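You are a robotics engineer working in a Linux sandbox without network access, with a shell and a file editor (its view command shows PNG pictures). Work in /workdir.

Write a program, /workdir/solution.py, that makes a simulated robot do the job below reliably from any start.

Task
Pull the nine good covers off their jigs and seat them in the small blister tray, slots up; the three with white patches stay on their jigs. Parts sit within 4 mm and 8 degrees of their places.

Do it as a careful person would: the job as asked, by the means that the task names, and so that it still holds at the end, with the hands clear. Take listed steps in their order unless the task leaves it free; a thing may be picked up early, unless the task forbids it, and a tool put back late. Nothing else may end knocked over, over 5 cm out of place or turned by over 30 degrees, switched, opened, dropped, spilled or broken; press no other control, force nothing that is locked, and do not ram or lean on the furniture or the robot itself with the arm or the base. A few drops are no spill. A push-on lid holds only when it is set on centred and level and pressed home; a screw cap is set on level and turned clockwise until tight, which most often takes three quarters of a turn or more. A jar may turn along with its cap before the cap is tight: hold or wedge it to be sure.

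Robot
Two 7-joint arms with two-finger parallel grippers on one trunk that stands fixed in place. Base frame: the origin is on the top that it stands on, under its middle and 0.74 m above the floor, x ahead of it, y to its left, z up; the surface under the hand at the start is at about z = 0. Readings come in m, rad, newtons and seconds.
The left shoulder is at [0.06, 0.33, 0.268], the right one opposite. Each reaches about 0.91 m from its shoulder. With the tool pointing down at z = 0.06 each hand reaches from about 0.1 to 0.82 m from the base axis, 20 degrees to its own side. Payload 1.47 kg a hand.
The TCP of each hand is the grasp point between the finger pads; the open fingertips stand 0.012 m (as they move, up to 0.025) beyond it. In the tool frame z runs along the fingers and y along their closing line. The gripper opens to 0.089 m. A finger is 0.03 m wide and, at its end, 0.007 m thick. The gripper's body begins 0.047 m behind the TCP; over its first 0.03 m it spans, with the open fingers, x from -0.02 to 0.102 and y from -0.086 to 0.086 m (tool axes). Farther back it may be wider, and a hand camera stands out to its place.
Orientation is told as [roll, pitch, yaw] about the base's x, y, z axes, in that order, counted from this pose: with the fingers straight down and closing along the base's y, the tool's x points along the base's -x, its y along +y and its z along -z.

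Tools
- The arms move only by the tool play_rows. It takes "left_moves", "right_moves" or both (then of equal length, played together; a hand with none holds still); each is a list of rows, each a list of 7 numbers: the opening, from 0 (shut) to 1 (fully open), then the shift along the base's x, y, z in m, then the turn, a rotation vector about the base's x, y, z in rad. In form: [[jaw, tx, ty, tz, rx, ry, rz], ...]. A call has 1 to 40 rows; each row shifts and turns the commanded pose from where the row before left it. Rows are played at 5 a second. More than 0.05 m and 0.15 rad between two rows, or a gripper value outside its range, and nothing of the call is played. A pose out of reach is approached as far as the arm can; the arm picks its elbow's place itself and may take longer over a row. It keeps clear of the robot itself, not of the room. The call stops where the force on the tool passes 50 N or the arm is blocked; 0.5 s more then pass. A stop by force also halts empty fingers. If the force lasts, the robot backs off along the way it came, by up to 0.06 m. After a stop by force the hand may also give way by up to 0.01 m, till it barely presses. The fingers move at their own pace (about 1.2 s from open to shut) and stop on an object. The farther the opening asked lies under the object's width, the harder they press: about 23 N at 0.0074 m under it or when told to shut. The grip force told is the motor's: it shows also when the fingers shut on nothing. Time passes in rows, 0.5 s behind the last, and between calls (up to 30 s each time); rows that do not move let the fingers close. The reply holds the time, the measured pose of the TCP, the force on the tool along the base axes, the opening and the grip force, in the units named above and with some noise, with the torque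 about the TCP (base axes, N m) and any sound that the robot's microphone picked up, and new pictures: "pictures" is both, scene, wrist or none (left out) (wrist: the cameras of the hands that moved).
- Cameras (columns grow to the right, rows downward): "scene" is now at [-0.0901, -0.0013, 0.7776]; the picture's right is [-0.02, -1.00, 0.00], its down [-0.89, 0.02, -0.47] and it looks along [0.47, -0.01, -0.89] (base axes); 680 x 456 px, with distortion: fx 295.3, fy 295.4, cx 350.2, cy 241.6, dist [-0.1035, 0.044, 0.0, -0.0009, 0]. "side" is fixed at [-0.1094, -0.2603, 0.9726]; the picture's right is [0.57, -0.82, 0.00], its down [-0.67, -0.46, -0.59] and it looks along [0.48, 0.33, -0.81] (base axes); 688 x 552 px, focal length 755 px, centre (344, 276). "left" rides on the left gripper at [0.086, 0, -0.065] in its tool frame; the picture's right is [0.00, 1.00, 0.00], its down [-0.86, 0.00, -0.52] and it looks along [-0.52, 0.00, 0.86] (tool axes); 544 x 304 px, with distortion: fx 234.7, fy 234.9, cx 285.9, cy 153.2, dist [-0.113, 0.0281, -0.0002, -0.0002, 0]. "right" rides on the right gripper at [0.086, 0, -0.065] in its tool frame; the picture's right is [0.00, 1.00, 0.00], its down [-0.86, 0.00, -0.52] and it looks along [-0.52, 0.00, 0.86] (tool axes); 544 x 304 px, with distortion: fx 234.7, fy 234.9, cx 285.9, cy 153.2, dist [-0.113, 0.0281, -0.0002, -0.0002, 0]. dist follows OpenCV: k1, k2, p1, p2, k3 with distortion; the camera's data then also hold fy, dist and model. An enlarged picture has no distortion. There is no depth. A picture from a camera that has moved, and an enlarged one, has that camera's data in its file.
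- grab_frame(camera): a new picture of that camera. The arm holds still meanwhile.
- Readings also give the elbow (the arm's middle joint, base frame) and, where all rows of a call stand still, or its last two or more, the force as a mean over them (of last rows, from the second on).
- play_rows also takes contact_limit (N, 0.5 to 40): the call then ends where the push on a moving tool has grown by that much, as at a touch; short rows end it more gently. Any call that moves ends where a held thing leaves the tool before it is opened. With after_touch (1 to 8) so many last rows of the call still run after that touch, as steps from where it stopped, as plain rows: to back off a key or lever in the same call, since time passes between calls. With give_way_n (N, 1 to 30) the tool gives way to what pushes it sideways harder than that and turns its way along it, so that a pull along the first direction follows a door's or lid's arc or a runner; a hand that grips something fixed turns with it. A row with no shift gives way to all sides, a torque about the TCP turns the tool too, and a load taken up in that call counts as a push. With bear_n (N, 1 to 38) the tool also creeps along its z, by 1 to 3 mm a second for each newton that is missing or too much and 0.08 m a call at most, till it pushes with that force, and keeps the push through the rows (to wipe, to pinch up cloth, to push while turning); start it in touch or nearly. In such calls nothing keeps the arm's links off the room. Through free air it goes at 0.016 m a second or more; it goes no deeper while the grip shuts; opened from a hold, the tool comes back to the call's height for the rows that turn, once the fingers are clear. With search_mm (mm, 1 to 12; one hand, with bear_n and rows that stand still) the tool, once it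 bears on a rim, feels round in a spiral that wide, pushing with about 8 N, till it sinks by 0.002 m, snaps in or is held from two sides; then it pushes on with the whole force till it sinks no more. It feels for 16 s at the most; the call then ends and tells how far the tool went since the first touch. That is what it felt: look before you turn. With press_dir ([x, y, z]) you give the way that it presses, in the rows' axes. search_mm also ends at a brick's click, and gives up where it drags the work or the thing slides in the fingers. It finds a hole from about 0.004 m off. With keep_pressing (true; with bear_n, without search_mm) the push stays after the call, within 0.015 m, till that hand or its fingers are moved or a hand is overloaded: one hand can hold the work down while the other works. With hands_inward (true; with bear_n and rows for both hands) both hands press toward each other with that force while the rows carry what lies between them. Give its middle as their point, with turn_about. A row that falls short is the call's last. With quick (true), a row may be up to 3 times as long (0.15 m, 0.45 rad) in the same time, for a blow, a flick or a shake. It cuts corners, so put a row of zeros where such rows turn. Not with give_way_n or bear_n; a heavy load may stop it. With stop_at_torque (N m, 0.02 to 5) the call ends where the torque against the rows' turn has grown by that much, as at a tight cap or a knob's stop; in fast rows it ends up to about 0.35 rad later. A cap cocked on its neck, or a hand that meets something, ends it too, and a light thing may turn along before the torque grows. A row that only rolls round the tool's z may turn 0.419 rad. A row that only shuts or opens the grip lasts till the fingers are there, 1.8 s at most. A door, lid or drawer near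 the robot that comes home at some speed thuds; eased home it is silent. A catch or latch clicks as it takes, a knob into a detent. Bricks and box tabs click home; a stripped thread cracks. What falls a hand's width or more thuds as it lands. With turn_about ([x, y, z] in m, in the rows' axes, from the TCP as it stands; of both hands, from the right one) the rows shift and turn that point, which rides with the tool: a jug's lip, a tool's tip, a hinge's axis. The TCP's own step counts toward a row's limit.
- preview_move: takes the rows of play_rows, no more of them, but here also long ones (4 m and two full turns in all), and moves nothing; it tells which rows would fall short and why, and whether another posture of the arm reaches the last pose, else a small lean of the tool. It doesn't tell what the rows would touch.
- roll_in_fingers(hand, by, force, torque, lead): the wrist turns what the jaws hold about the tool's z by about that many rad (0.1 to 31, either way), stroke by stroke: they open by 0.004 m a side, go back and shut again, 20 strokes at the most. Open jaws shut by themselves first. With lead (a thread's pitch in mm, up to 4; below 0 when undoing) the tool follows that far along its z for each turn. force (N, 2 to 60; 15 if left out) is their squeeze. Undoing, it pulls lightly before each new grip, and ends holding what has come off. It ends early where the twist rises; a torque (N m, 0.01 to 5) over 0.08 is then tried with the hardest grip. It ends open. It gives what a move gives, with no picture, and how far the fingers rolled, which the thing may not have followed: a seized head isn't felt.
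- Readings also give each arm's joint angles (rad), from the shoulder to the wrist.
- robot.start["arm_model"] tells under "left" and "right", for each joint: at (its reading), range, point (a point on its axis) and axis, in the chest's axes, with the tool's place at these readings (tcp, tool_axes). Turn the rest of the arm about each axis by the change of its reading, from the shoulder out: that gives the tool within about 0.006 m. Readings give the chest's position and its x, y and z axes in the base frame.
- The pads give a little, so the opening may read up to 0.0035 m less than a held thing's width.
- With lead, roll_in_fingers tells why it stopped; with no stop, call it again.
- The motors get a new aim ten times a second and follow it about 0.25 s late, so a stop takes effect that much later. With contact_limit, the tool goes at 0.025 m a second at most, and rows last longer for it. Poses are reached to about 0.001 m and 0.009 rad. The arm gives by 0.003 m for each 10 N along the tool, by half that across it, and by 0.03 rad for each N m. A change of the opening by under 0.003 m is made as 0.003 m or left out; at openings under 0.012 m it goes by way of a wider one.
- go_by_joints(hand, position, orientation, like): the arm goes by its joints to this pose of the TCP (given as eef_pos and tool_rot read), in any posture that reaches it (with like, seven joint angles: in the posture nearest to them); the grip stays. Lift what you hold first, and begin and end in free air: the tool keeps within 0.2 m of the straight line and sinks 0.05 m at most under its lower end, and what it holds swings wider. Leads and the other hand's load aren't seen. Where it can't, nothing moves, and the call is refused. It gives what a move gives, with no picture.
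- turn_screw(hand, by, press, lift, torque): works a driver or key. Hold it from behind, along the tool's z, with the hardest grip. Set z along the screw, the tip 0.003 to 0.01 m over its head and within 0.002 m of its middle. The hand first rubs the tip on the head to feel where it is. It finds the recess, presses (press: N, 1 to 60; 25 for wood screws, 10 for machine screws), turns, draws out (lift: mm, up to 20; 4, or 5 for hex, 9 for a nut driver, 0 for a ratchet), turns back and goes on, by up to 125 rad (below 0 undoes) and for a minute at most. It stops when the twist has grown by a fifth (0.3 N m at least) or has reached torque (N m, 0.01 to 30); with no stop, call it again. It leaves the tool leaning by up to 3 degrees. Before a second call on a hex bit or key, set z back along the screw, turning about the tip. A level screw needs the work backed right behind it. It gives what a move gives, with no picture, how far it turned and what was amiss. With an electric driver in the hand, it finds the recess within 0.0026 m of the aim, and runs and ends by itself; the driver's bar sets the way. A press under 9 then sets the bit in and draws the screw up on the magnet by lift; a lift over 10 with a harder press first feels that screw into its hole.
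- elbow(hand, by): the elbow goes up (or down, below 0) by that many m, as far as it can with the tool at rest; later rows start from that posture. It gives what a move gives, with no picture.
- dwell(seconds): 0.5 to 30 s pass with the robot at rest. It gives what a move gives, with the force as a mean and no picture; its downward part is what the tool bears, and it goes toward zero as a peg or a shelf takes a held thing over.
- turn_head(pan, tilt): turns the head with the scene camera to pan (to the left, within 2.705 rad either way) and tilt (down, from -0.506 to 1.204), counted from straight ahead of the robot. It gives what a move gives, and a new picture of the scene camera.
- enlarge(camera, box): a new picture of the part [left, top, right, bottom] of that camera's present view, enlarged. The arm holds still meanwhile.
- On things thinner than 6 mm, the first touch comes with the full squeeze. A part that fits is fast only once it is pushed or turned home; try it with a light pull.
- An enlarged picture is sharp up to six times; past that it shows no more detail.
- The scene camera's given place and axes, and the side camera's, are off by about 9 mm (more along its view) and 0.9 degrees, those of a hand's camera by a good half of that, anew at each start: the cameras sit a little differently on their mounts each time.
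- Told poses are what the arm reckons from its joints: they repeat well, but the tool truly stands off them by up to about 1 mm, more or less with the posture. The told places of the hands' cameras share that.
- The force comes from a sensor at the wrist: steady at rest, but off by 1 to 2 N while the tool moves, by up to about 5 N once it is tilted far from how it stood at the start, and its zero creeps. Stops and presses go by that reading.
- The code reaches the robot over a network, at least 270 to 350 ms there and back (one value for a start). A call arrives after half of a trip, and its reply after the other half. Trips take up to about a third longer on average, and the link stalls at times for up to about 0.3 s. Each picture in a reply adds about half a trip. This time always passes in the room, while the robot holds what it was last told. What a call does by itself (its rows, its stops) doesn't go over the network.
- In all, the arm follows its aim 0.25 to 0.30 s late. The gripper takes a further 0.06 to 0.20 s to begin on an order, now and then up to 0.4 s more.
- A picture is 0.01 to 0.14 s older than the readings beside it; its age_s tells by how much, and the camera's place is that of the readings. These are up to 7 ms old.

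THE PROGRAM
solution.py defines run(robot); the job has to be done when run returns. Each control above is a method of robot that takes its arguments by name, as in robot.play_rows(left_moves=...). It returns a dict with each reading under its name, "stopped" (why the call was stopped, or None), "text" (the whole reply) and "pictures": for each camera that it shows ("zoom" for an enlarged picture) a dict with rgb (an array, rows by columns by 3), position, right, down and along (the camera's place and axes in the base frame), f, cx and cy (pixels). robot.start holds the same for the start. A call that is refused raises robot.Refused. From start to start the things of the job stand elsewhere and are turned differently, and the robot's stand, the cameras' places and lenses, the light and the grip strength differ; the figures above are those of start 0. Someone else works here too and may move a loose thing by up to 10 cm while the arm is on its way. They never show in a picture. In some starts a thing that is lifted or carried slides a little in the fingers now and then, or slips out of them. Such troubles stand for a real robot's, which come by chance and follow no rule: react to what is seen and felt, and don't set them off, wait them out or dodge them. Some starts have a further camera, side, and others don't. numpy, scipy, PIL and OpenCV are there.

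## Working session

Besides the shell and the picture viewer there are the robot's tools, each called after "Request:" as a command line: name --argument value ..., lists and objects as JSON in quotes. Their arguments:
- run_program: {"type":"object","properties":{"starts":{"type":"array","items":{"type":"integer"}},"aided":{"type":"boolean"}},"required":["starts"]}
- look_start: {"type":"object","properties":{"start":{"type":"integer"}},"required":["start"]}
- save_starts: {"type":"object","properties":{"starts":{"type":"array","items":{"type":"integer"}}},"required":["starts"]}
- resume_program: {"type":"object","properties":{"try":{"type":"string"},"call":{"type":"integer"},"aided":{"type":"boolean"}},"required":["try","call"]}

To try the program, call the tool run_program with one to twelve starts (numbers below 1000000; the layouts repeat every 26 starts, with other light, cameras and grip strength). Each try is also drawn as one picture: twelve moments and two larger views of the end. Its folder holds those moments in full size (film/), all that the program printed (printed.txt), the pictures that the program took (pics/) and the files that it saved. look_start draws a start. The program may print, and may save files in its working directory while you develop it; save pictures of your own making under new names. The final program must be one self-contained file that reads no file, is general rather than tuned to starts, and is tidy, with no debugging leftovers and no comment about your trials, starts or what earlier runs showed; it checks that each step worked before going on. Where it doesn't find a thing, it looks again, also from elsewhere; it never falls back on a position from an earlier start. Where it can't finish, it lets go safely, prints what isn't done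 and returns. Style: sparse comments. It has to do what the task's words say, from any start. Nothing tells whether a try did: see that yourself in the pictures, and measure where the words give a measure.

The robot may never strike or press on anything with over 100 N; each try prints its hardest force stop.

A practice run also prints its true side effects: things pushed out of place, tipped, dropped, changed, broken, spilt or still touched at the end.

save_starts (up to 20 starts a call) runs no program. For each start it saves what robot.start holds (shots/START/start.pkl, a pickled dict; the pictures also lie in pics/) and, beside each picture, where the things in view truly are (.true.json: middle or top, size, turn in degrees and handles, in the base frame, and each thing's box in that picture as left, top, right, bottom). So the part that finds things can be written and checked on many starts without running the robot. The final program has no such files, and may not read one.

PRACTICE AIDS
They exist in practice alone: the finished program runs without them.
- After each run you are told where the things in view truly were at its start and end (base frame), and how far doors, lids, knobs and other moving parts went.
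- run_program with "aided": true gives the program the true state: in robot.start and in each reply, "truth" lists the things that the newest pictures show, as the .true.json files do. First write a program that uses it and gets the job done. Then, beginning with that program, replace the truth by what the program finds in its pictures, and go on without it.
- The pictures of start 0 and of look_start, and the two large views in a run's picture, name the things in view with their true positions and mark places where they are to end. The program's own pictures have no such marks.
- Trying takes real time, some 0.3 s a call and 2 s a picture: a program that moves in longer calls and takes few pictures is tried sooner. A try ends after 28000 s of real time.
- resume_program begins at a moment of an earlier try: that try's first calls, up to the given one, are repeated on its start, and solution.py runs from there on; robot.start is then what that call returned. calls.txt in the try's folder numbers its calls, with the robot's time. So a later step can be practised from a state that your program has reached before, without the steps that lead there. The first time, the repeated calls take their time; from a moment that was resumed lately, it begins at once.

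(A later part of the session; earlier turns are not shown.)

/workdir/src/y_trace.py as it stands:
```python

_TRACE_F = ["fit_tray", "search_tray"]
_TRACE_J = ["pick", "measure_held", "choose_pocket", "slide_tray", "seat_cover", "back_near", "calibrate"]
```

```bash
cd /workdir && ls && cat build.sh && wc -l src/* && cat src/a_vision.py
```

```text
__pycache__
build.sh
pics
runs
shots
solution.py
src
start0
tools
#!/bin/bash
# usage: build.sh [dev [extra.py]]
cd /workdir
cat src/a_*.py $(ls src/b_*.py 2>/dev/null) src/c_*.py src/d_*.py > solution.py
if [ "$1" = dev ]; then [ -n "$2" ] && cat $2 >> solution.py; cat src/y_trace.py src/z_dev.py >> solution.py; fi
python3 -m py_compile solution.py
  309 src/a_vision.py
  142 src/c_arm.py
  404 src/d_job.py
    3 src/y_trace.py
   62 src/z_dev.py
  920 total
"""Moves the nine good covers from their jigs into the pockets of the blister tray.

Poses on the table are (x, y, yaw); poses of a hand are (x, y, z, yaw, pitch). A hand's own
frame has z up, y along the closing line, and its camera at -x looking toward +x.
"""
import copy
import itertools

import cv2
import numpy as np
from scipy.ndimage import map_coordinates, uniform_filter1d
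from scipy.optimize import least_squares
from scipy.spatial import cKDTree
from scipy.spatial.transform import Rotation as Rot

LENGTH, WIDTH, HEIGHT = 0.072, 0.0245, 0.031
SLOT_GAP = 0.0284
JIG_TOP = 0.139
COVERS, GOOD = 12, 9

TRAY_HALF = np.array([0.127, 0.065])
TRAY_RIM, TRAY_FLOOR, TRAY_DRAFT = 0.015, 0.004, 0.002
SEAT_TOP = TRAY_FLOOR + HEIGHT
POCKETS = np.array([(0.081 * i, 0.0417 * j) for j in (-1, 0, 1) for i in (-1, 0, 1)])

CAMERA_AT = np.array([-0.086, 0.0, 0.065])
CAMERA_TILT = np.arctan2(0.52, 0.86)
SIDE = {"left": 1, "right": -1}


def heading(yaw):
    return np.array([np.cos(yaw), np.sin(yaw)])


def turned(points, yaw):
    c, s = np.cos(yaw), np.sin(yaw)
    return np.asarray(points, float) @ np.array([[c, s], [-s, c]])


def placed(points, pose):
    return turned(points, pose[2]) + pose[:2]


def half_turn(angle):
    """The angle modulo 180 degrees, nearest to zero."""
    return (angle + np.pi / 2) % np.pi - np.pi / 2


def at_height(points, z):
    points = np.asarray(points, float)
    return np.concatenate([points, np.full(points.shape[:-1] + (1,), z)], -1)


def outline(low, high, step=0.008):
    corners = np.array([low, (high[0], low[1]), high, (low[0], high[1])], float)
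    return np.concatenate([np.linspace(a, b, int(np.linalg.norm(b - a) / step) + 1, endpoint=False)
                           for a, b in zip(corners, np.roll(corners, -1, 0))])


def apart(a, b):
    return float(np.hypot(a[0] - b[0], a[1] - b[1]))


# ---------------------------------------------------------------- pictures

class View:
    """A picture with its camera; `mount` corrects the told place and axes, in camera axes."""

    def __init__(self, picture, mount=np.zeros(6)):
        self.rgb = np.asarray(picture["rgb"], np.float32)
        self.told_at = np.array(picture["position"], float)
        axes = np.array([picture["right"], picture["down"], picture["along"]], float).T
        self.told_axes = Rot.from_matrix(axes).as_matrix()
        self.f = np.array([picture["f"], picture.get("fy", picture["f"])], float)
        self.c = np.array([picture["cx"], picture["cy"]], float)
        self.dist = np.array(picture.get("dist", np.zeros(5)), float)
        self.mount(mount)

    def mount(self, mount):
        self.at = self.told_at + self.told_axes @ mount[:3]
        self.axes = self.told_axes @ Rot.from_rotvec(mount[3:]).as_matrix()

    def _distort(self, n):
        k1, k2, p1, p2, k3 = self.dist
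        x, y = n[..., 0], n[..., 1]
        r = x * x + y * y
        g = 1 + r * (k1 + r * (k2 + r * k3))
        return np.stack([x * g + 2 * p1 * x * y + p2 * (r + 2 * x * x),
                         y * g + p1 * (r + 2 * y * y) + 2 * p2 * x * y], -1)

    def project(self, points):
        q = (np.asarray(points, float) - self.at) @ self.axes
        n = q[..., :2] / np.maximum(q[..., 2:], 1e-4)
        far = np.linalg.norm(n, axis=-1, keepdims=True) > 2.2
        return np.where(far, -1e4, self._distort(np.clip(n, -3, 3)) * self.f + self.c)

    def rays(self, pixels):
        seen = (np.asarray(pixels, float) - self.c) / self.f
        n = seen.copy()
        for _ in range(12 if self.dist.any() else 0):
            n += seen - self._distort(n)
        return at_height(n, 1.0) @ self.axes.T

    def on_plane(self, pixels, z):
        rays = self.rays(pixels)
        return self.at[:2] + rays[..., :2] * (z - self.at[2]) / np.minimum(rays[..., 2:], -1e-3)

    def sample(self, image, points, outside=np.nan):
        pixels = self.project(points)
        return map_coordinates(image, [pixels[..., 1], pixels[..., 0]], order=1, cval=outside)

    def smooth(self, sigma):
        return cv2.GaussianBlur(self.rgb, (0, 0), sigma) + 1


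def is_orange(rgb):
    return (rgb[..., 0] > 1.3 * rgb[..., 1]) & (rgb[..., 0] > 1.35 * rgb[..., 2]) & (rgb[..., 0] > 60)


def is_white(rgb):
    return (rgb.min(-1) > 105) & (rgb.min(-1) > 0.78 * rgb.max(-1))


def mat_colour(rgb):
    green = (rgb[..., 1] > 1.55 * rgb[..., 0]) & (rgb[..., 1] > 1.03 * rgb[..., 2]) & (rgb[..., 1] > 35)
    return np.median(rgb[green], 0) if green.sum() > 200 else np.array([42.0, 95.0, 81.0])


def mat_and_tray(view):
    """Masks of the bare green mat and of the mat as it shows, paler, through the tray."""
    rgb = view.smooth(0.8)
    mat = mat_colour(rgb)
    pale = rgb[..., 0] / rgb[..., 1] * mat[1] / mat[0]
    blue = rgb[..., 2] / rgb[..., 1] * mat[1] / mat[2]
    lit = rgb[..., 1] > 0.45 * mat[1]
    return (lit & (pale < 1.3) & (blue < 1.13),
            lit & (pale >= 1.36) & (pale < 1.95) & (blue < 1.22) & (rgb[..., 1] < 1.9 * mat[1]))


# ---------------------------------------------------------------- covers, by their slots

def find_slots(view, z):
    """Short dark dashes on a bright ground, measured on the plane at height z."""
    rgb = view.smooth(0.6)
    red = rgb[..., 0]
    size = int(0.004 * view.f[0] / abs(view.at[2] - z)) // 2 * 2 + 5
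    ground = cv2.morphologyEx(red, cv2.MORPH_CLOSE, cv2.getStructuringElement(cv2.MORPH_ELLIPSE, (size, size)))
    dark = (1 - red / ground) * (ground > 60)
    count, labels, boxes, _ = cv2.connectedComponentsWithStats((dark > 0.13).astype(np.uint8))
    slots = []
    for i in range(1, count):
        x, y, w, h, area = boxes[i]
        if area < 3 or min(x, y, red.shape[1] - x - w, red.shape[0] - y - h) < 3 or max(w, h) > 6 * size:
            continue
        window = np.s_[y - 3:y + h + 3, x - 3:x + w + 3]
        blob = (labels[window] == i).astype(np.uint8)
        near = cv2.dilate(blob, np.ones((3, 3), np.uint8))
        ring = rgb[window][cv2.dilate(blob, np.ones((5, 5), np.uint8)) > near]
        peak, colour = dark[window][blob > 0].max(), np.median(ring, 0)
        if peak < 0.17 or np.percentile(ring[:, 0], 8) < 0.66 * colour[0]:
            continue
        if not (is_orange(colour) or is_white(colour)):
            continue
        weight = np.maximum(dark[window] - 0.2 * peak, 0) * near
        rows, cols = np.nonzero(weight)
        pixels = np.stack([cols + x - 3, rows + y - 3], 1)
        spread, axes = np.linalg.eigh(np.cov(view.on_plane(pixels, z).T, aweights=weight[rows, cols], bias=True))
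        width, length = np.sqrt(12 * np.maximum(spread, 0))
        if 0.004 < length < 0.008 and width < 0.85 * length:
            pixel = np.average(pixels, 0, weight[rows, cols])
            slots.append(dict(pixel=pixel, at=view.on_plane(pixel, z), across=axes[:, 1], length=length))
    return slots


def find_backs(view, z, slack=0.004):
    """Upright covers whose backs lie near height z: pose, slot pixels and share of white."""
    backs = []
    patch = np.stack(np.meshgrid(np.linspace(-0.027, 0.027, 19), np.linspace(-0.005, 0.005, 5)), -1)
    for a, b in itertools.combinations(find_slots(view, z), 2):
        span = b["at"] - a["at"]
        gap = np.linalg.norm(span)
        if abs(gap - SLOT_GAP) > slack or max(abs(span @ a["across"]), abs(span @ b["across"])) > 0.45 * gap:
            continue
        pose = np.r_[(a["at"] + b["at"]) / 2, np.arctan2(span[1], span[0])]
        points = at_height(placed(patch.reshape(-1, 2), pose), z - 0.001)
        rgb = np.stack([view.sample(view.rgb[..., k], points) for k in range(3)], 1)
        rgb = rgb[np.isfinite(rgb[:, 0])]
        orange, white = is_orange(rgb).mean(), is_white(rgb).mean()
        if orange + white > 0.75:
            backs.append(dict(pose=pose, pixels=np.array([a["pixel"], b["pixel"]]), gap=gap, white=white,
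                              lengths=np.array([a["length"], b["length"]])))
    return backs


def slot_points(pose, z):
    return at_height(placed([(-SLOT_GAP / 2, 0), (SLOT_GAP / 2, 0)], pose), z)


def group_sightings(views, z, known):
    """Poses of the covers seen in the views (the known ones first) and who saw which."""
    poses, sightings = [np.array(pose) for pose in known], []
    for view in views:
        for back in view.backs:
            pose = np.r_[view.on_plane(back["pixels"], z).mean(0), back["pose"][2]]
            same = [k for k, other in enumerate(poses) if apart(pose, other) < 0.04]
            if not same:
                poses.append(pose)
            k = min(same, key=lambda k: apart(pose, poses[k])) if same else len(poses) - 1
            flip = np.cos(pose[2] - poses[k][2]) < 0
            sightings.append((view, k, back["pixels"][::-1] if flip else back["pixels"], back["white"]))
    return poses, sightings


def adjust(views, poses, sightings, top=None):
    """Fits the camera's mount to the slots; without `top` also the covers' poses and height."""
    start = np.r_[np.zeros(6), JIG_TOP if top is None else top, np.ravel(poses)]
    free = len(start) if top is None else 6
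    leeway = np.r_[[0.02] * 3, [0.04] * 3, 0.03, [0.5, 0.5, 5.0] * len(poses)]

    def misfit(values):
        x = np.r_[values, start[free:]]
        for view in views:
            view.mount(x[:6])
        errors = [view.project(slot_points(x[7 + 3 * k:10 + 3 * k], x[6])) - pixels
                  for view, k, pixels, _ in sightings]
        return np.r_[np.ravel(errors), (x - start) / leeway]

    x = start[:free]
    for scale in (10.0, 0.4):
        x = least_squares(misfit, x, x_scale=0.01, loss="soft_l1", f_scale=scale, max_nfev=60).x
    errors = np.abs(misfit(x)[:4 * len(sightings)]).reshape(-1, 4).max(1)
    x = np.r_[x, start[free:]]
    return x[:6], x[6], x[7:].reshape(-1, 3), errors


# ---------------------------------------------------------------- the tray, by its outline

def search_tray(view, cell=0.003):
    """Best place for the tray anywhere within reach, with a score of up to one."""
    xs, ys = np.arange(-0.3, 0.75, cell), np.arange(-0.7, 0.7, cell)
    grid = at_height(np.stack(np.meshgrid(xs, ys, indexing="ij"), -1), TRAY_RIM)
    mat, tray = (view.sample(mask.astype(np.float32), grid, 0.0) for mask in mat_and_tray(view))
    steps = np.arange(-56, 57) * cell
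    window = np.stack(np.meshgrid(steps, steps, indexing="ij"), -1)
    best = (-1.0, None)
    for yaw in np.radians(np.arange(0, 180, 2.0)):
        beyond = (np.abs(turned(window, -yaw)) - TRAY_HALF).max(-1)
        inner = (beyond < 0) * (1.0 + 2.0 * (beyond > -0.012))
        kernel = inner / inner.sum() - 0.5 * ((beyond > 0) & (beyond < 0.015)) / ((beyond > 0) & (beyond < 0.015)).sum()
        score = cv2.filter2D(tray - mat, -1, kernel.astype(np.float32), borderType=cv2.BORDER_CONSTANT) / 1.5
        i, j = np.unravel_index(score.argmax(), score.shape)
        if score[i, j] > best[0]:
            best = (float(score[i, j]), np.array([xs[i], ys[j], yaw]))
    return best


def rim_response(view, pose, span, step):
    """For each side of the tray: how much each offset from it looks like the rim's outer edge."""
    rgb = view.smooth(0.5)
    mat_rgb = mat_colour(rgb)
    pale = (rgb[..., 0] - rgb[..., 1] * mat_rgb[0] / mat_rgb[1]) / mat_rgb[1]
    mat = mat_and_tray(view)[0].astype(np.float32)
    clear = ((rgb[..., 1] > 0.6 * mat_rgb[1]) & (rgb[..., 0] < 1.04 * rgb[..., 1])).astype(np.float32)
    offsets = np.arange(-span, span + step / 2, step)
    pixel = abs(view.at[2]) / view.f[0]
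    sides = []
    for axis, sign in itertools.product((0, 1), (-1, 1)):
        out, along = np.eye(2)[axis] * sign, np.eye(2)[1 - axis]
        stations = np.arange(0.006 - TRAY_HALF[1 - axis], TRAY_HALF[1 - axis] - 0.005, 0.001)
        edge = stations[:, None, None] * along + (TRAY_HALF[axis] + offsets)[:, None] * out

        def look(image, shift, z=TRAY_RIM):
            return view.sample(image, at_height(placed(edge + shift * out, pose), z))

        def drop(shift, z):
            change = np.nan_to_num(look(pale, shift - 0.8 * pixel, z) - look(pale, shift + 0.8 * pixel, z))
            return np.tanh(np.maximum(uniform_filter1d(change, 5, 0), 0) / 0.3)

        lean = (turned(view.at[:2] - pose[:2], -pose[2]) @ out - TRAY_HALF[axis]) / view.at[2]
        wall = max(TRAY_DRAFT + lean * TRAY_RIM, 0)
        valid = np.nan_to_num(look(clear, -0.003) * look(mat, wall + 0.002 + 1.5 * pixel))
        response = drop(0, TRAY_RIM) * valid
        if wall > 0.002:
            response += 0.4 * drop(TRAY_DRAFT, 0.0) * valid
        sides.append((axis, sign, stations, offsets, response))
    return sides


def fit_tray(view, pose, span=0.012):
    """Refined pose, and the lengths of rim that were found on its ends and on its long sides."""
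    pose = np.array(pose, float)
    for span, step in ((span, 0.0004), (0.002, 0.0001)):
        sides = rim_response(view, pose, 2 * span, step)
        shifts = np.arange(-span, span + step / 2, step)
        best = None
        for turn in shifts[::2] / TRAY_HALF[0]:
            scores, found = np.zeros((2, 2, len(shifts)))
            for axis, sign, stations, offsets, response in sides:
                offset = sign * (shifts + (turn if axis else -turn) * stations[:, None])
                columns = np.clip(np.round((offset - offsets[0]) / step).astype(int), 0, len(offsets) - 1)
                values = np.take_along_axis(response, columns, 1)
                scores[axis] += values.sum(0)
                found[axis] += 0.001 * (values > 0.3).sum(0)
            picks = (scores - 200 * np.abs(shifts)).argmax(1)
            total = scores[0, picks[0]] + scores[1, picks[1]]
            if best is None or total > best[0]:
                best = (total, shifts[picks], turn, found[(0, 1), picks])
        pose = np.r_[placed(best[1], pose), pose[2] + best[2]]
    return pose, best[3]
```

```bash
cd /workdir && cat src/c_arm.py && cat src/d_job.py
```

```text
# ---------------------------------------------------------------- arms

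class Trouble(Exception):
    """A step did not work out."""


class Dropped(Trouble):
    """The held cover has left the fingers."""


def attitude(pose):
    return Rot.from_euler("xyz", [0, pose[4], pose[3]])


def hand_pose(xy, z, yaw, pitch=0.0):
    return np.array([xy[0], xy[1], z, yaw, pitch], float)


def raised(pose, z):
    return hand_pose(pose, z, pose[3], pose[4])


def looking_at(target, yaw, pitch, distance):
    """The hand pose that puts the target in the middle of its camera's picture."""
    along = np.array([np.sin(CAMERA_TILT), 0, -np.cos(CAMERA_TILT)])
    pose = np.r_[target, yaw, pitch]
    pose[:3] -= attitude(pose).apply(CAMERA_AT + distance * along)
    return pose


class Arm:
    FULL_OPENING = 0.089

    def __init__(self, robot, name):
        self.robot, self.name = robot, name
        self.shoulder = np.array(robot.start["arm_model"][name]["point"][0][:2])
        self.easy_yaw = SIDE[name] * np.pi / 2
        self.pose = np.zeros(5)
        self.jaw, self.holding, self.mount = 1.0, False, None
        self.note(robot.start)

    def note(self, reply):
        roll, pitch, yaw = reply[self.name + "_tool_rot"]
        self.rot = Rot.from_euler("xyz", [roll, pitch, yaw])
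        yaw += 2 * np.pi * np.round((self.pose[3] - yaw) / (2 * np.pi))
        self.pose = np.r_[reply[self.name + "_eef_pos"], yaw, pitch]
        self.opening = reply[self.name + "_opening"]
        self.force = np.array(reply[self.name + "_force"])

    def yaws(self, yaw, period=np.pi):
        """The hand's yaws that match this one, the easiest first."""
        nearest = yaw + period * np.round((self.easy_yaw - yaw) / period)
        options = [y for y in nearest + period * np.arange(-2, 3) if abs(y - self.easy_yaw) < 2.9]
        return sorted(options, key=lambda y: abs(y - self.easy_yaw))

    def _rows(self, path, step, turn):
        rows, last, rot = [], self.pose, self.rot
        for goal in path:
            count = int(max(np.linalg.norm((goal - last)[:3]) / step, np.linalg.norm((goal - last)[3:]) / turn)) + 1
            for pose in np.linspace(last, goal, count + 1)[1:]:
                row = [self.jaw, *(pose - last)[:3], *(attitude(pose) * rot.inv()).as_rotvec()]
                rows.append(([float(value) for value in row], pose))
                last, rot = pose, attitude(pose)
        return rows

    def reaches(self, *path):
        rows = [row for row, _ in self._rows(path, 0.4, 0.8)]
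        try:
            return "fall short" not in self.robot.preview_move(**{self.name + "_moves": rows})["text"]
        except self.robot.Refused:
            return False

    def _play(self, rows, **options):
        reply = self.robot.play_rows(**{self.name + "_moves": rows}, **options)
        self.note(reply)
        return reply

    def _rest(self, count=1):
        return [[self.jaw] + [0.0] * 6] * count

    def move(self, *path, step=0.035, look=False, touch=None):
        """Follows the path. With `touch` (N) a contact may end it, and then the result is True."""
        rows, options = self._rows(path, step, 0.12), {"contact_limit": touch} if touch else {}
        while rows:
            batch, rows = rows[:38], rows[38:]
            first_yaw, self.pose[3] = self.pose[3], (self.pose[3] + batch[-1][1][3]) / 2
            final = look and not rows
            reply = self._play([row for row, _ in batch] + self._rest(int(final)),
                               pictures="wrist" if final else "none", **options)
            self.picture = reply["pictures"].get(self.name) if final else None
            if self.holding and (reply["stopped"] or self.opening < 0.018):
                self.check_hold(bool(reply["stopped"]) and not touch)
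            if reply["stopped"] and touch:
                return True
            if reply["stopped"]:
                raise Trouble(f"the {self.name} arm was stopped: {reply['stopped']}")
        if np.linalg.norm((self.pose - path[-1])[:3]) > 0.012 or abs(self.pose[3] - path[-1][3]) > 0.1:
            raise Trouble(f"the {self.name} hand fell short of its aim")
        return False

    def check_hold(self, wait):
        if wait:
            self._play(self._rest(3), pictures="none")
        if self.opening < 0.018:
            self.holding = False
            raise Dropped("a cover slipped from the fingers")

    def settle(self, goal):
        """Takes out what is left of the error after a move."""
        for _ in range(2):
            if np.linalg.norm((self.pose - goal)[:2]) > 0.0007 or abs(self.pose[3] - goal[3]) > 0.012:
                self.move(goal)

    def set_opening(self, opening):
        self.jaw = float(np.clip(opening / self.FULL_OPENING, 0, 1))

    def open(self, opening):
        self.holding = False
        self.set_opening(opening)
        self._play(self._rest(2), pictures="none")

    def close(self, width):
        """Shuts the fingers; True if they hold something of about that width."""
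        self.jaw = 0.0
        self._play(self._rest(2), pictures="none")
        self.holding = abs(self.opening - width) < 0.005
        return self.holding

    def view(self, fresh=False):
        """The picture from the end of the last move, or a new one."""
        if fresh or self.picture is None:
            reply = self.robot.grab_frame(camera=self.name)
            self.picture = reply["pictures"][self.name]
        return View(self.picture, np.zeros(6) if self.mount is None else self.mount)

    def own_view(self, view):
        """The same picture with its camera given in the hand's frame."""
        own = copy.copy(view)
        own.at, own.axes = self.rot.inv().apply(view.at - self.pose[:3]), self.rot.inv().as_matrix() @ view.axes
        return own


# ---------------------------------------------------------------- room to work in

TRAVEL, PARKED = 0.205, 0.36
ABOVE_BACK = 0.007
PICK_OPENING, RELEASE_OPENING = 0.045, 0.032
HAND_PLAN = np.array([[0.0, 0.036, 0.054], [0.0, 0.015, 0.068], [0.025, 0.085, 0.018]]) * (-1, 1, 1)
COVER_OUTLINE = outline((-LENGTH / 2, -WIDTH / 2), (LENGTH / 2, WIDTH / 2))
TRAY_OUTLINE = outline(-TRAY_HALF, TRAY_HALF, 0.02)


def pocket_pose(tray, k):
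    return np.r_[placed(POCKETS[k], tray), tray[2]]


class Room:
    """The fixed things: mat, jigs and their plate, the arms' feet and the mast."""

    def __init__(self, view, shoulders):
        xs = np.arange(-0.6, 1.0, 0.01)
        grid = np.stack(np.meshgrid(xs, xs - 0.2, indexing="ij"), -1)
        mat = view.sample(mat_and_tray(view)[0].astype(np.float32), at_height(grid, 0.0), 0.0) > 0.5
        mat = cv2.morphologyEx(mat.astype(np.uint8), cv2.MORPH_OPEN, np.ones((4, 4), np.uint8)) > 0
        self.mat = cv2.convexHull(np.r_[grid[mat], shoulders].astype(np.float32))
        self.shoulders = np.array(shoulders)
        self.unreached = []

    def set_jigs(self, poses):
        self.jigs = np.array(poses)
        self.heads = np.concatenate([placed(COVER_OUTLINE, pose) for pose in poses])
        centres = self.jigs[:, :2] - self.jigs[:, :2].mean(0)
        along = np.linalg.svd(centres)[2][0]
        self.plate = np.r_[self.jigs[:, :2].mean(0), np.arctan2(along[1], along[0])]
        self.plate_half = np.abs(turned(centres, -self.plate[2])).max(0) + (0.04, 0.03)

    def inside_mat(self, xy):
        return cv2.pointPolygonTest(self.mat, (float(xy[0]), float(xy[1])), True)

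    def off_plate(self, points):
        return (np.abs(turned(points - self.plate[:2], -self.plate[2])) - self.plate_half).max(-1)

    def off_robot(self, points):
        feet = np.linalg.norm(np.asarray(points)[..., None, :] - self.shoulders, axis=-1).min(-1)
        return np.minimum(feet - 0.07, np.linalg.norm(points, axis=-1) - 0.06)

    def off_jigs(self, xy, yaw):
        """The gap between the jigs and a hand that goes straight down here."""
        heads = turned(self.heads - xy, -yaw)[:, None]
        return np.maximum(np.abs(heads[..., 0] - HAND_PLAN[:, 0]) - HAND_PLAN[:, 1],
                          np.abs(heads[..., 1]) - HAND_PLAN[:, 2]).min()

    def slack(self, pose):
        """The room to spare for a hand that seats a cover at this pose."""
        xy = pose[:2]
        return min(np.linalg.norm(self.shoulders - xy, axis=1).min() - 0.17, np.linalg.norm(xy) - 0.11,
                   max(self.off_jigs(xy, pose[2]), self.off_jigs(xy, pose[2] + np.pi)) - 0.006,
                   *(apart(xy, spot) - 0.02 for spot in self.unreached))

    def tray_gap(self, tray):
        points = placed(TRAY_OUTLINE, tray)
        return min(self.off_plate(points).min(), self.off_robot(points).min(), 0.012)

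    def better_place(self, tray, empty, handle):
        """The nearest tray pose with room at all empty pockets that it can be slid to by `handle`."""
        steps = np.arange(-0.14, 0.141, 0.005)
        moves = np.array(list(itertools.product(steps, steps, np.radians([0, -12, 12, -24, 24]))))
        gap = self.tray_gap(tray) - 0.002
        for move in moves[np.argsort(np.hypot(moves[:, 0], moves[:, 1]) + 0.1 * np.abs(moves[:, 2]))]:
            if all(self.slack(pocket_pose(tray + move, k)) > 0.008 for k in empty) and all(
                    self.tray_gap(tray + t * move) > gap and self.slack(pocket_pose(tray + t * move, handle)) > 0
                    for t in (1.0, 0.75, 0.5, 0.25)):
                return tray + move
        return None


# ---------------------------------------------------------------- the job

class Job:
    def __init__(self, robot):
        self.robot = robot
        self.arms = {name: Arm(robot, name) for name in SIDE}
        self.arm = None
        self.scene_mount = np.zeros(6)
        self.room = Room(View(robot.start["pictures"]["scene"]), [arm.shoulder for arm in self.arms.values()])
        self.tray, self.top = None, JIG_TOP
        self.waiting, self.filled, self.missing = [], set(), 0

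    # -------- looking around

    def scene(self):
        return View(self.robot.grab_frame(camera="scene")["pictures"]["scene"], self.scene_mount)

    def scene_backs(self, view):
        """Enlarges the orange parts of the scene picture; gives the enlargements that show covers."""
        mask = cv2.morphologyEx(is_orange(view.smooth(0.8)).astype(np.uint8), cv2.MORPH_OPEN, np.ones((4, 4), np.uint8))
        blobs = cv2.connectedComponentsWithStats(mask)[3][1:]
        blobs = blobs[np.linalg.norm(view.on_plane(blobs, JIG_TOP), axis=1) < 0.65]
        size, limit = np.array([170, 114]), np.array(view.rgb.shape[1::-1])
        zooms = []
        while len(blobs) and len(zooms) < 5:
            corners = np.array(list(itertools.product(blobs[:, 0] - 22, blobs[:, 1] - 22)))
            inside = (np.abs(blobs - corners[:, None] - size / 2) <= size / 2 - 21).all(-1)
            taken = inside[inside.sum(1).argmax()]
            middle = (blobs[taken].min(0) + blobs[taken].max(0)) / 2
            corner = np.clip(middle - size / 2, 0, limit - size).astype(int)
            reply = self.robot.enlarge(camera="scene", box=[int(x) for x in (*corner, *(corner + size))])
            zooms.append(View(reply["pictures"]["zoom"]))
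            zooms[-1].backs = find_backs(zooms[-1], JIG_TOP, 0.003)
            blobs = blobs[~taken]
        return [zoom for zoom in zooms if zoom.backs]

    def survey(self):
        view = View(self.robot.start["pictures"]["scene"])
        zooms = self.scene_backs(view)
        rough = group_sightings(zooms, JIG_TOP, [])[0]
        if len(rough) < 4:
            raise Trouble("the covers were not found")
        self.room.set_jigs(rough)
        score, tray = search_tray(view)
        self.tray = tray if score > 0.5 else None

        def strain(arm):
            own = np.linalg.norm(self.room.jigs[:, :2] - arm.shoulder, axis=1)
            other = np.linalg.norm(self.room.jigs[:, :2] - arm.shoulder * (1, -1), axis=1)
            return own.max() + np.sum(other < 0.2)

        self.take_arm(min(self.arms.values(), key=strain))
        self.calibrate_scene(zooms)

    def calibrate_scene(self, zooms):
        seen = np.array([back["pose"][:2] for zoom in zooms for back in zoom.backs])
        jigs = cKDTree(self.room.jigs[:, :2])
        shifts = [jig - seen[0] for jig in jigs.data if apart(jig, seen[0]) < 0.055] + [np.zeros(2)]
        shift = min(shifts, key=lambda s: np.median(jigs.query(seen + s)[0]))
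        _, sightings = group_sightings(zooms, self.top, self.room.jigs - np.r_[shift, 0])
        sightings = [s for s in sightings if s[1] < len(self.room.jigs)]
        if len(sightings) >= 4:
            self.scene_mount = adjust(zooms, self.room.jigs, sightings, self.top)[0]
            if self.tray is not None:
                self.tray[:2] += shift

    def calibrate(self):
        """Looks at the jigs from several sides, to place both the hand's camera and the covers."""
        arm, room = self.arm, self.room
        first = all(other.mount is None for other in self.arms.values())
        reach = room.plate_half[0] - 0.04
        stops = [(-0.5, -1.4, 0.4), (0.5, -1.4, 0.4), (0.5, 0.0, 0.45), (-0.5, 0.0, 0.0), (0.0, 1.3, 0.0)]
        spare = [(along, turn, pitch) for turn, pitch in ((-1.4, 0.2), (0.0, 0.3), (0.8, 0.2))
                 for along in (0.9, 0.0, -0.9, 1.3, -1.3)]
        views = []
        for index, (along, turn, pitch) in enumerate(stops + spare):
            target = np.r_[placed((along * reach, 0), room.plate), JIG_TOP]
            pose = looking_at(target, arm.easy_yaw + SIDE[arm.name] * turn, pitch, 0.24)
            if self.travel(pose, look=True):
                views.append(arm.view())
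                views[-1].backs = find_backs(views[-1], JIG_TOP)
            if index < len(stops) - 1 or sum(len(view.backs) > 1 for view in views) < 4:
                continue
            poses, sightings = group_sightings(views, JIG_TOP, [] if first else room.jigs)
            mount, top, poses, errors = adjust(views, poses, sightings)
            sound = [s for s, error in zip(sightings, errors) if error < 1.2]
            whites = [[white for _, k, _, white in sound if k == i] for i in range(len(poses))]
            found = [i for i in range(len(poses)) if len(whites[i]) > 1]
            if len(sound) > 0.8 * len(sightings) and (len(found) >= COVERS or not first):
                break
        else:
            if len(views) < 4 or not found:
                raise Trouble(f"the {arm.name} hand's camera did not see the covers")
        arm.mount = mount
        if first:
            found = sorted(found, key=lambda i: -len(whites[i]))[:COVERS]
            room.set_jigs(poses[found])
            self.top = top
            good = sorted(found, key=lambda i: np.median(whites[i]))[:GOOD]
            self.waiting = [poses[i] for i in good if np.median(whites[i]) < 0.25]

    def locate_tray(self, yaw=None):
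        """Measures the tray from above, and searches for it where it is not at its last place."""
        arm = self.arm
        for attempt in range(6):
            if self.tray is None or attempt % 2 == 0 < attempt:
                self.travel(self.hub(0.3, 0.06 * (attempt - 2)))
                self.accept_tray(*search_tray(self.scene()))
            if self.tray is None:
                continue
            yaws = arm.yaws(self.tray[2]) if yaw is None else sorted(arm.yaws(self.tray[2]), key=lambda y: abs(y - yaw))
            poses = [hand_pose(self.tray[:2] - back * heading(y), TRAVEL, y, pitch)
                     for back, pitch in ((0.0, 0.35), (0.04, 0.2), (0.07, 0.0), (-0.03, 0.5)) for y in yaws]
            if not any(self.travel(pose, look=True) for pose in poses):
                continue
            view = arm.view()
            tray, (ends, sides) = fit_tray(view, self.tray)
            if ends < 0.06 or sides < 0.15:
                self.accept_tray(*search_tray(view))
                tray, (ends, sides) = fit_tray(view, self.tray)
            if ends >= 0.06 and sides >= 0.15:
                near, self.tray = apart(tray, self.tray) < 0.03 and apart(tray, arm.pose) < 0.09, tray
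                if near:
                    return view
        raise Trouble("the tray was not found")

    def accept_tray(self, score, tray):
        if score > 0.3:
            if self.tray is not None:
                tray[2] = self.tray[2] + half_turn(tray[2] - self.tray[2])
            self.tray = tray

    # -------- getting about

    def hub(self, z=TRAVEL, along=0.0):
        """A pose over the middle of the plate, well away from the robot and the walls."""
        return hand_pose(placed((along, 0), self.room.plate), z, self.arm.easy_yaw)

    def route(self, goal, *onward):
        """A way to the goal above the jigs from which the onward poses can be reached too."""
        arm = self.arm
        up = [raised(arm.pose, TRAVEL)] if arm.pose[2] < TRAVEL - 0.005 else []
        last = [raised(goal, TRAVEL), goal] if goal[2] < TRAVEL else [goal]
        for via in ([], [self.hub(max(TRAVEL, goal[2]))]):
            if arm.reaches(*up, *via, *last, *onward):
                return up + via + last
        return None

    def travel(self, goal, *onward, look=False):
        path = self.route(goal, *onward)
        if path is not None:
            self.arm.move(*path, look=look)
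        return path is not None

    def park(self, arm):
        """Takes a hand out of the way, to a place that is still over the mat."""
        work = self.room.jigs[:, :2] if self.tray is None else np.r_[self.room.jigs[:, :2], [self.tray[:2]]]
        spots = [(arm.shoulder + 0.3 * heading(a), a) for a in SIDE[arm.name] * np.radians(np.arange(-40, 41, 10))]
        spots = [spot for spot in spots if self.room.inside_mat(spot[0]) > 0.11]
        up = hand_pose(arm.pose, max(PARKED, arm.pose[2]), arm.pose[3])
        for xy, angle in sorted(spots, key=lambda spot: -np.linalg.norm(work - spot[0], axis=1).min()):
            goal = hand_pose(xy, PARKED, angle / 2)
            if arm.reaches(up, goal):
                arm.move(up, goal, step=0.03)
                return
        arm.move(up)

    def take_arm(self, arm):
        for other in self.arms.values():
            if other is not arm:
                self.park(other)
        self.arm = arm
        if arm.mount is None:
            self.calibrate()

    # -------- one cover

    def back_near(self, view, pose, z, radius):
        backs = [back for back in find_backs(view, z) if apart(back["pose"], pose) < radius]
        return min(backs, key=lambda back: apart(back["pose"], pose)) if backs else None

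    def pick(self, pose, top, opening=PICK_OPENING):
        """Grips the upright cover at this pose; None if the hand cannot get there."""
        arm = self.arm
        arm.set_opening(opening)
        for yaw in arm.yaws(pose[2]):
            grip = hand_pose(pose, top + ABOVE_BACK, yaw)
            if (top > 0.1 or self.room.off_jigs(pose[:2], yaw) > 0.004) and self.travel(
                    raised(grip, grip[2] + 0.045), grip, look=True):
                break
        else:
            return None
        back = self.back_near(arm.view(), pose, top, 0.015)
        if back is None:
            return False
        grip = hand_pose(back["pose"], grip[2], yaw + half_turn(back["pose"][2] - yaw))
        arm.move(raised(grip, grip[2] + 0.02))
        arm.settle(raised(grip, grip[2] + 0.02))
        if arm.move(grip, step=0.005, touch=4) or not arm.close(WIDTH):
            arm.open(opening)
            arm.move(raised(grip, grip[2] + 0.045))
            return False
        self.held = np.r_[turned(back["pose"][:2] - arm.pose[:2], -arm.pose[3])[0], top - arm.pose[2], 0.0]
        return True

    def pull_cover(self):
        arm = self.arm
        order = sorted(range(len(self.waiting)), key=lambda i: apart(self.waiting[i], self.tray))
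        for i in order:
            gripped = self.pick(self.waiting[i], self.top)
            if gripped is None:
                continue
            pose = self.waiting.pop(i)
            if not gripped:
                self.waiting.append(pose)
                raise Trouble("a cover could not be gripped")
            arm.move(raised(arm.pose, arm.pose[2] + 0.034), step=0.006)
            return
        self.take_arm(next(other for other in self.arms.values() if other is not arm))

    def measure_held(self, view):
        """Updates the held cover's pose in the hand: its back's middle (x, z) and its pitch."""
        own = self.arm.own_view(view)
        back = self.back_near(own, (0, 0), self.held[1], 0.025)
        if back is not None:
            self.held[0] = back["pose"][0]
        return back

    def seat_pose(self, k, yaw):
        pocket = pocket_pose(self.tray, k)
        yaw += half_turn(pocket[2] - yaw)
        return hand_pose(pocket[:2] - self.held[0] * heading(yaw), SEAT_TOP - self.held[1], yaw)

    def empty_pockets(self):
        return [k for k in range(len(POCKETS)) if k not in self.filled]

    def choose_pocket(self):
        """The next pocket, the hand's yaw for it, and where to slide the tray if others lack room."""
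        room, empty = self.room, self.empty_pockets()
        empty.sort(key=lambda k: -round(room.slack(pocket_pose(self.tray, k // 3 * 3 + 1)), 6) if False else 0)
        usable = [k for k in empty if room.slack(pocket_pose(self.tray, k)) > 0]
        cramped = len(usable) < len(empty)
        if cramped:
            usable.sort(key=lambda k: np.linalg.norm(POCKETS[k]))
        for k in usable:
            goal = room.better_place(self.tray, [j for j in empty if j != k], k) if cramped else None
            for yaw in self.arm.yaws(self.tray[2]):
                seat = self.seat_pose(k, yaw)
                if room.off_jigs(seat[:2], seat[3]) > 0.005 and self.route(seat) is not None:
                    return k, seat[3], goal
            room.unreached.append(pocket_pose(self.tray, k))
        return None

    def slide_tray(self, k, goal):
        """Draws the tray along by the cover that is held in pocket k."""
        arm, start = self.arm, self.tray
        offset = arm.pose - hand_pose(pocket_pose(start, k), -0.001, start[2])
        path = [hand_pose(pocket_pose(tray, k), 0, tray[2]) + offset for tray in np.linspace(start, goal, 4)]
        if arm.reaches(*path):
            arm.move(*path, step=0.005, touch=8)
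            self.tray = start + (goal - start) * apart(arm.pose, path[0]) / max(apart(path[-1], path[0]), 1e-3)
            arm.move(raised(arm.pose, arm.pose[2] - 0.003), step=0.001, touch=2)

    def seat_cover(self):
        arm = self.arm
        self.measure_held(self.locate_tray())
        choice = self.choose_pocket()
        if choice is None:
            raise Trouble("no pocket can be reached")
        k, yaw, goal = choice
        seat = self.seat_pose(k, yaw)
        self.travel(raised(seat, seat[2] + HEIGHT + 0.012), look=True)
        view = arm.view()
        tray, (_, sides) = fit_tray(view, self.tray, 0.004)
        if sides < 0.06 or apart(tray, self.tray) > 0.0025:
            raise Trouble("the tray has moved")
        self.measure_held(view)
        seat = self.seat_pose(k, yaw)
        entry = raised(seat, seat[2] + TRAY_RIM - TRAY_FLOOR + 0.006)
        arm.move(entry, step=0.012)
        arm.settle(entry)
        touched = arm.move(raised(seat, seat[2] - 0.005), step=0.0015, touch=3)
        self.measure_held(arm.view(True))
        if not touched or abs(arm.pose[2] - seat[2]) > 0.004:
            arm.move(raised(arm.pose, seat[2] + HEIGHT + 0.012), step=0.012)
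            raise Trouble("the cover did not go down into its pocket")
        if goal is not None:
            self.slide_tray(k, goal)
        arm.open(RELEASE_OPENING)
        arm.move(raised(arm.pose, arm.pose[2] + 0.02), step=0.007)
        arm.move(raised(arm.pose, arm.pose[2] + 0.03), look=True)
        back = self.back_near(arm.view(), pocket_pose(self.tray, k), SEAT_TOP, 0.01)
        if back is None or abs(back["gap"] - SLOT_GAP) > 0.001:
            self.missing += 1
            raise Trouble("the cover is not seated")
        self.filled.add(k)

    # -------- all of it

    def work(self):
        self.survey()
        self.locate_tray()
        for _ in range(40):
            try:
                if self.arm.holding:
                    self.seat_cover()
                elif self.waiting:
                    self.pull_cover()
                else:
                    return
            except Dropped as trouble:
                self.missing += 1
                print(trouble)
            except Trouble as trouble:
                print(trouble)

    def finish(self):
        self.travel(self.hub(0.3))


def run(robot):
    job = Job(robot)
    try:
        job.work()
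    except (Trouble, robot.Refused) as trouble:
        print("Stopped:", trouble)
    job.finish()
    print(f"{len(job.filled)} of {GOOD} covers are seated")
```

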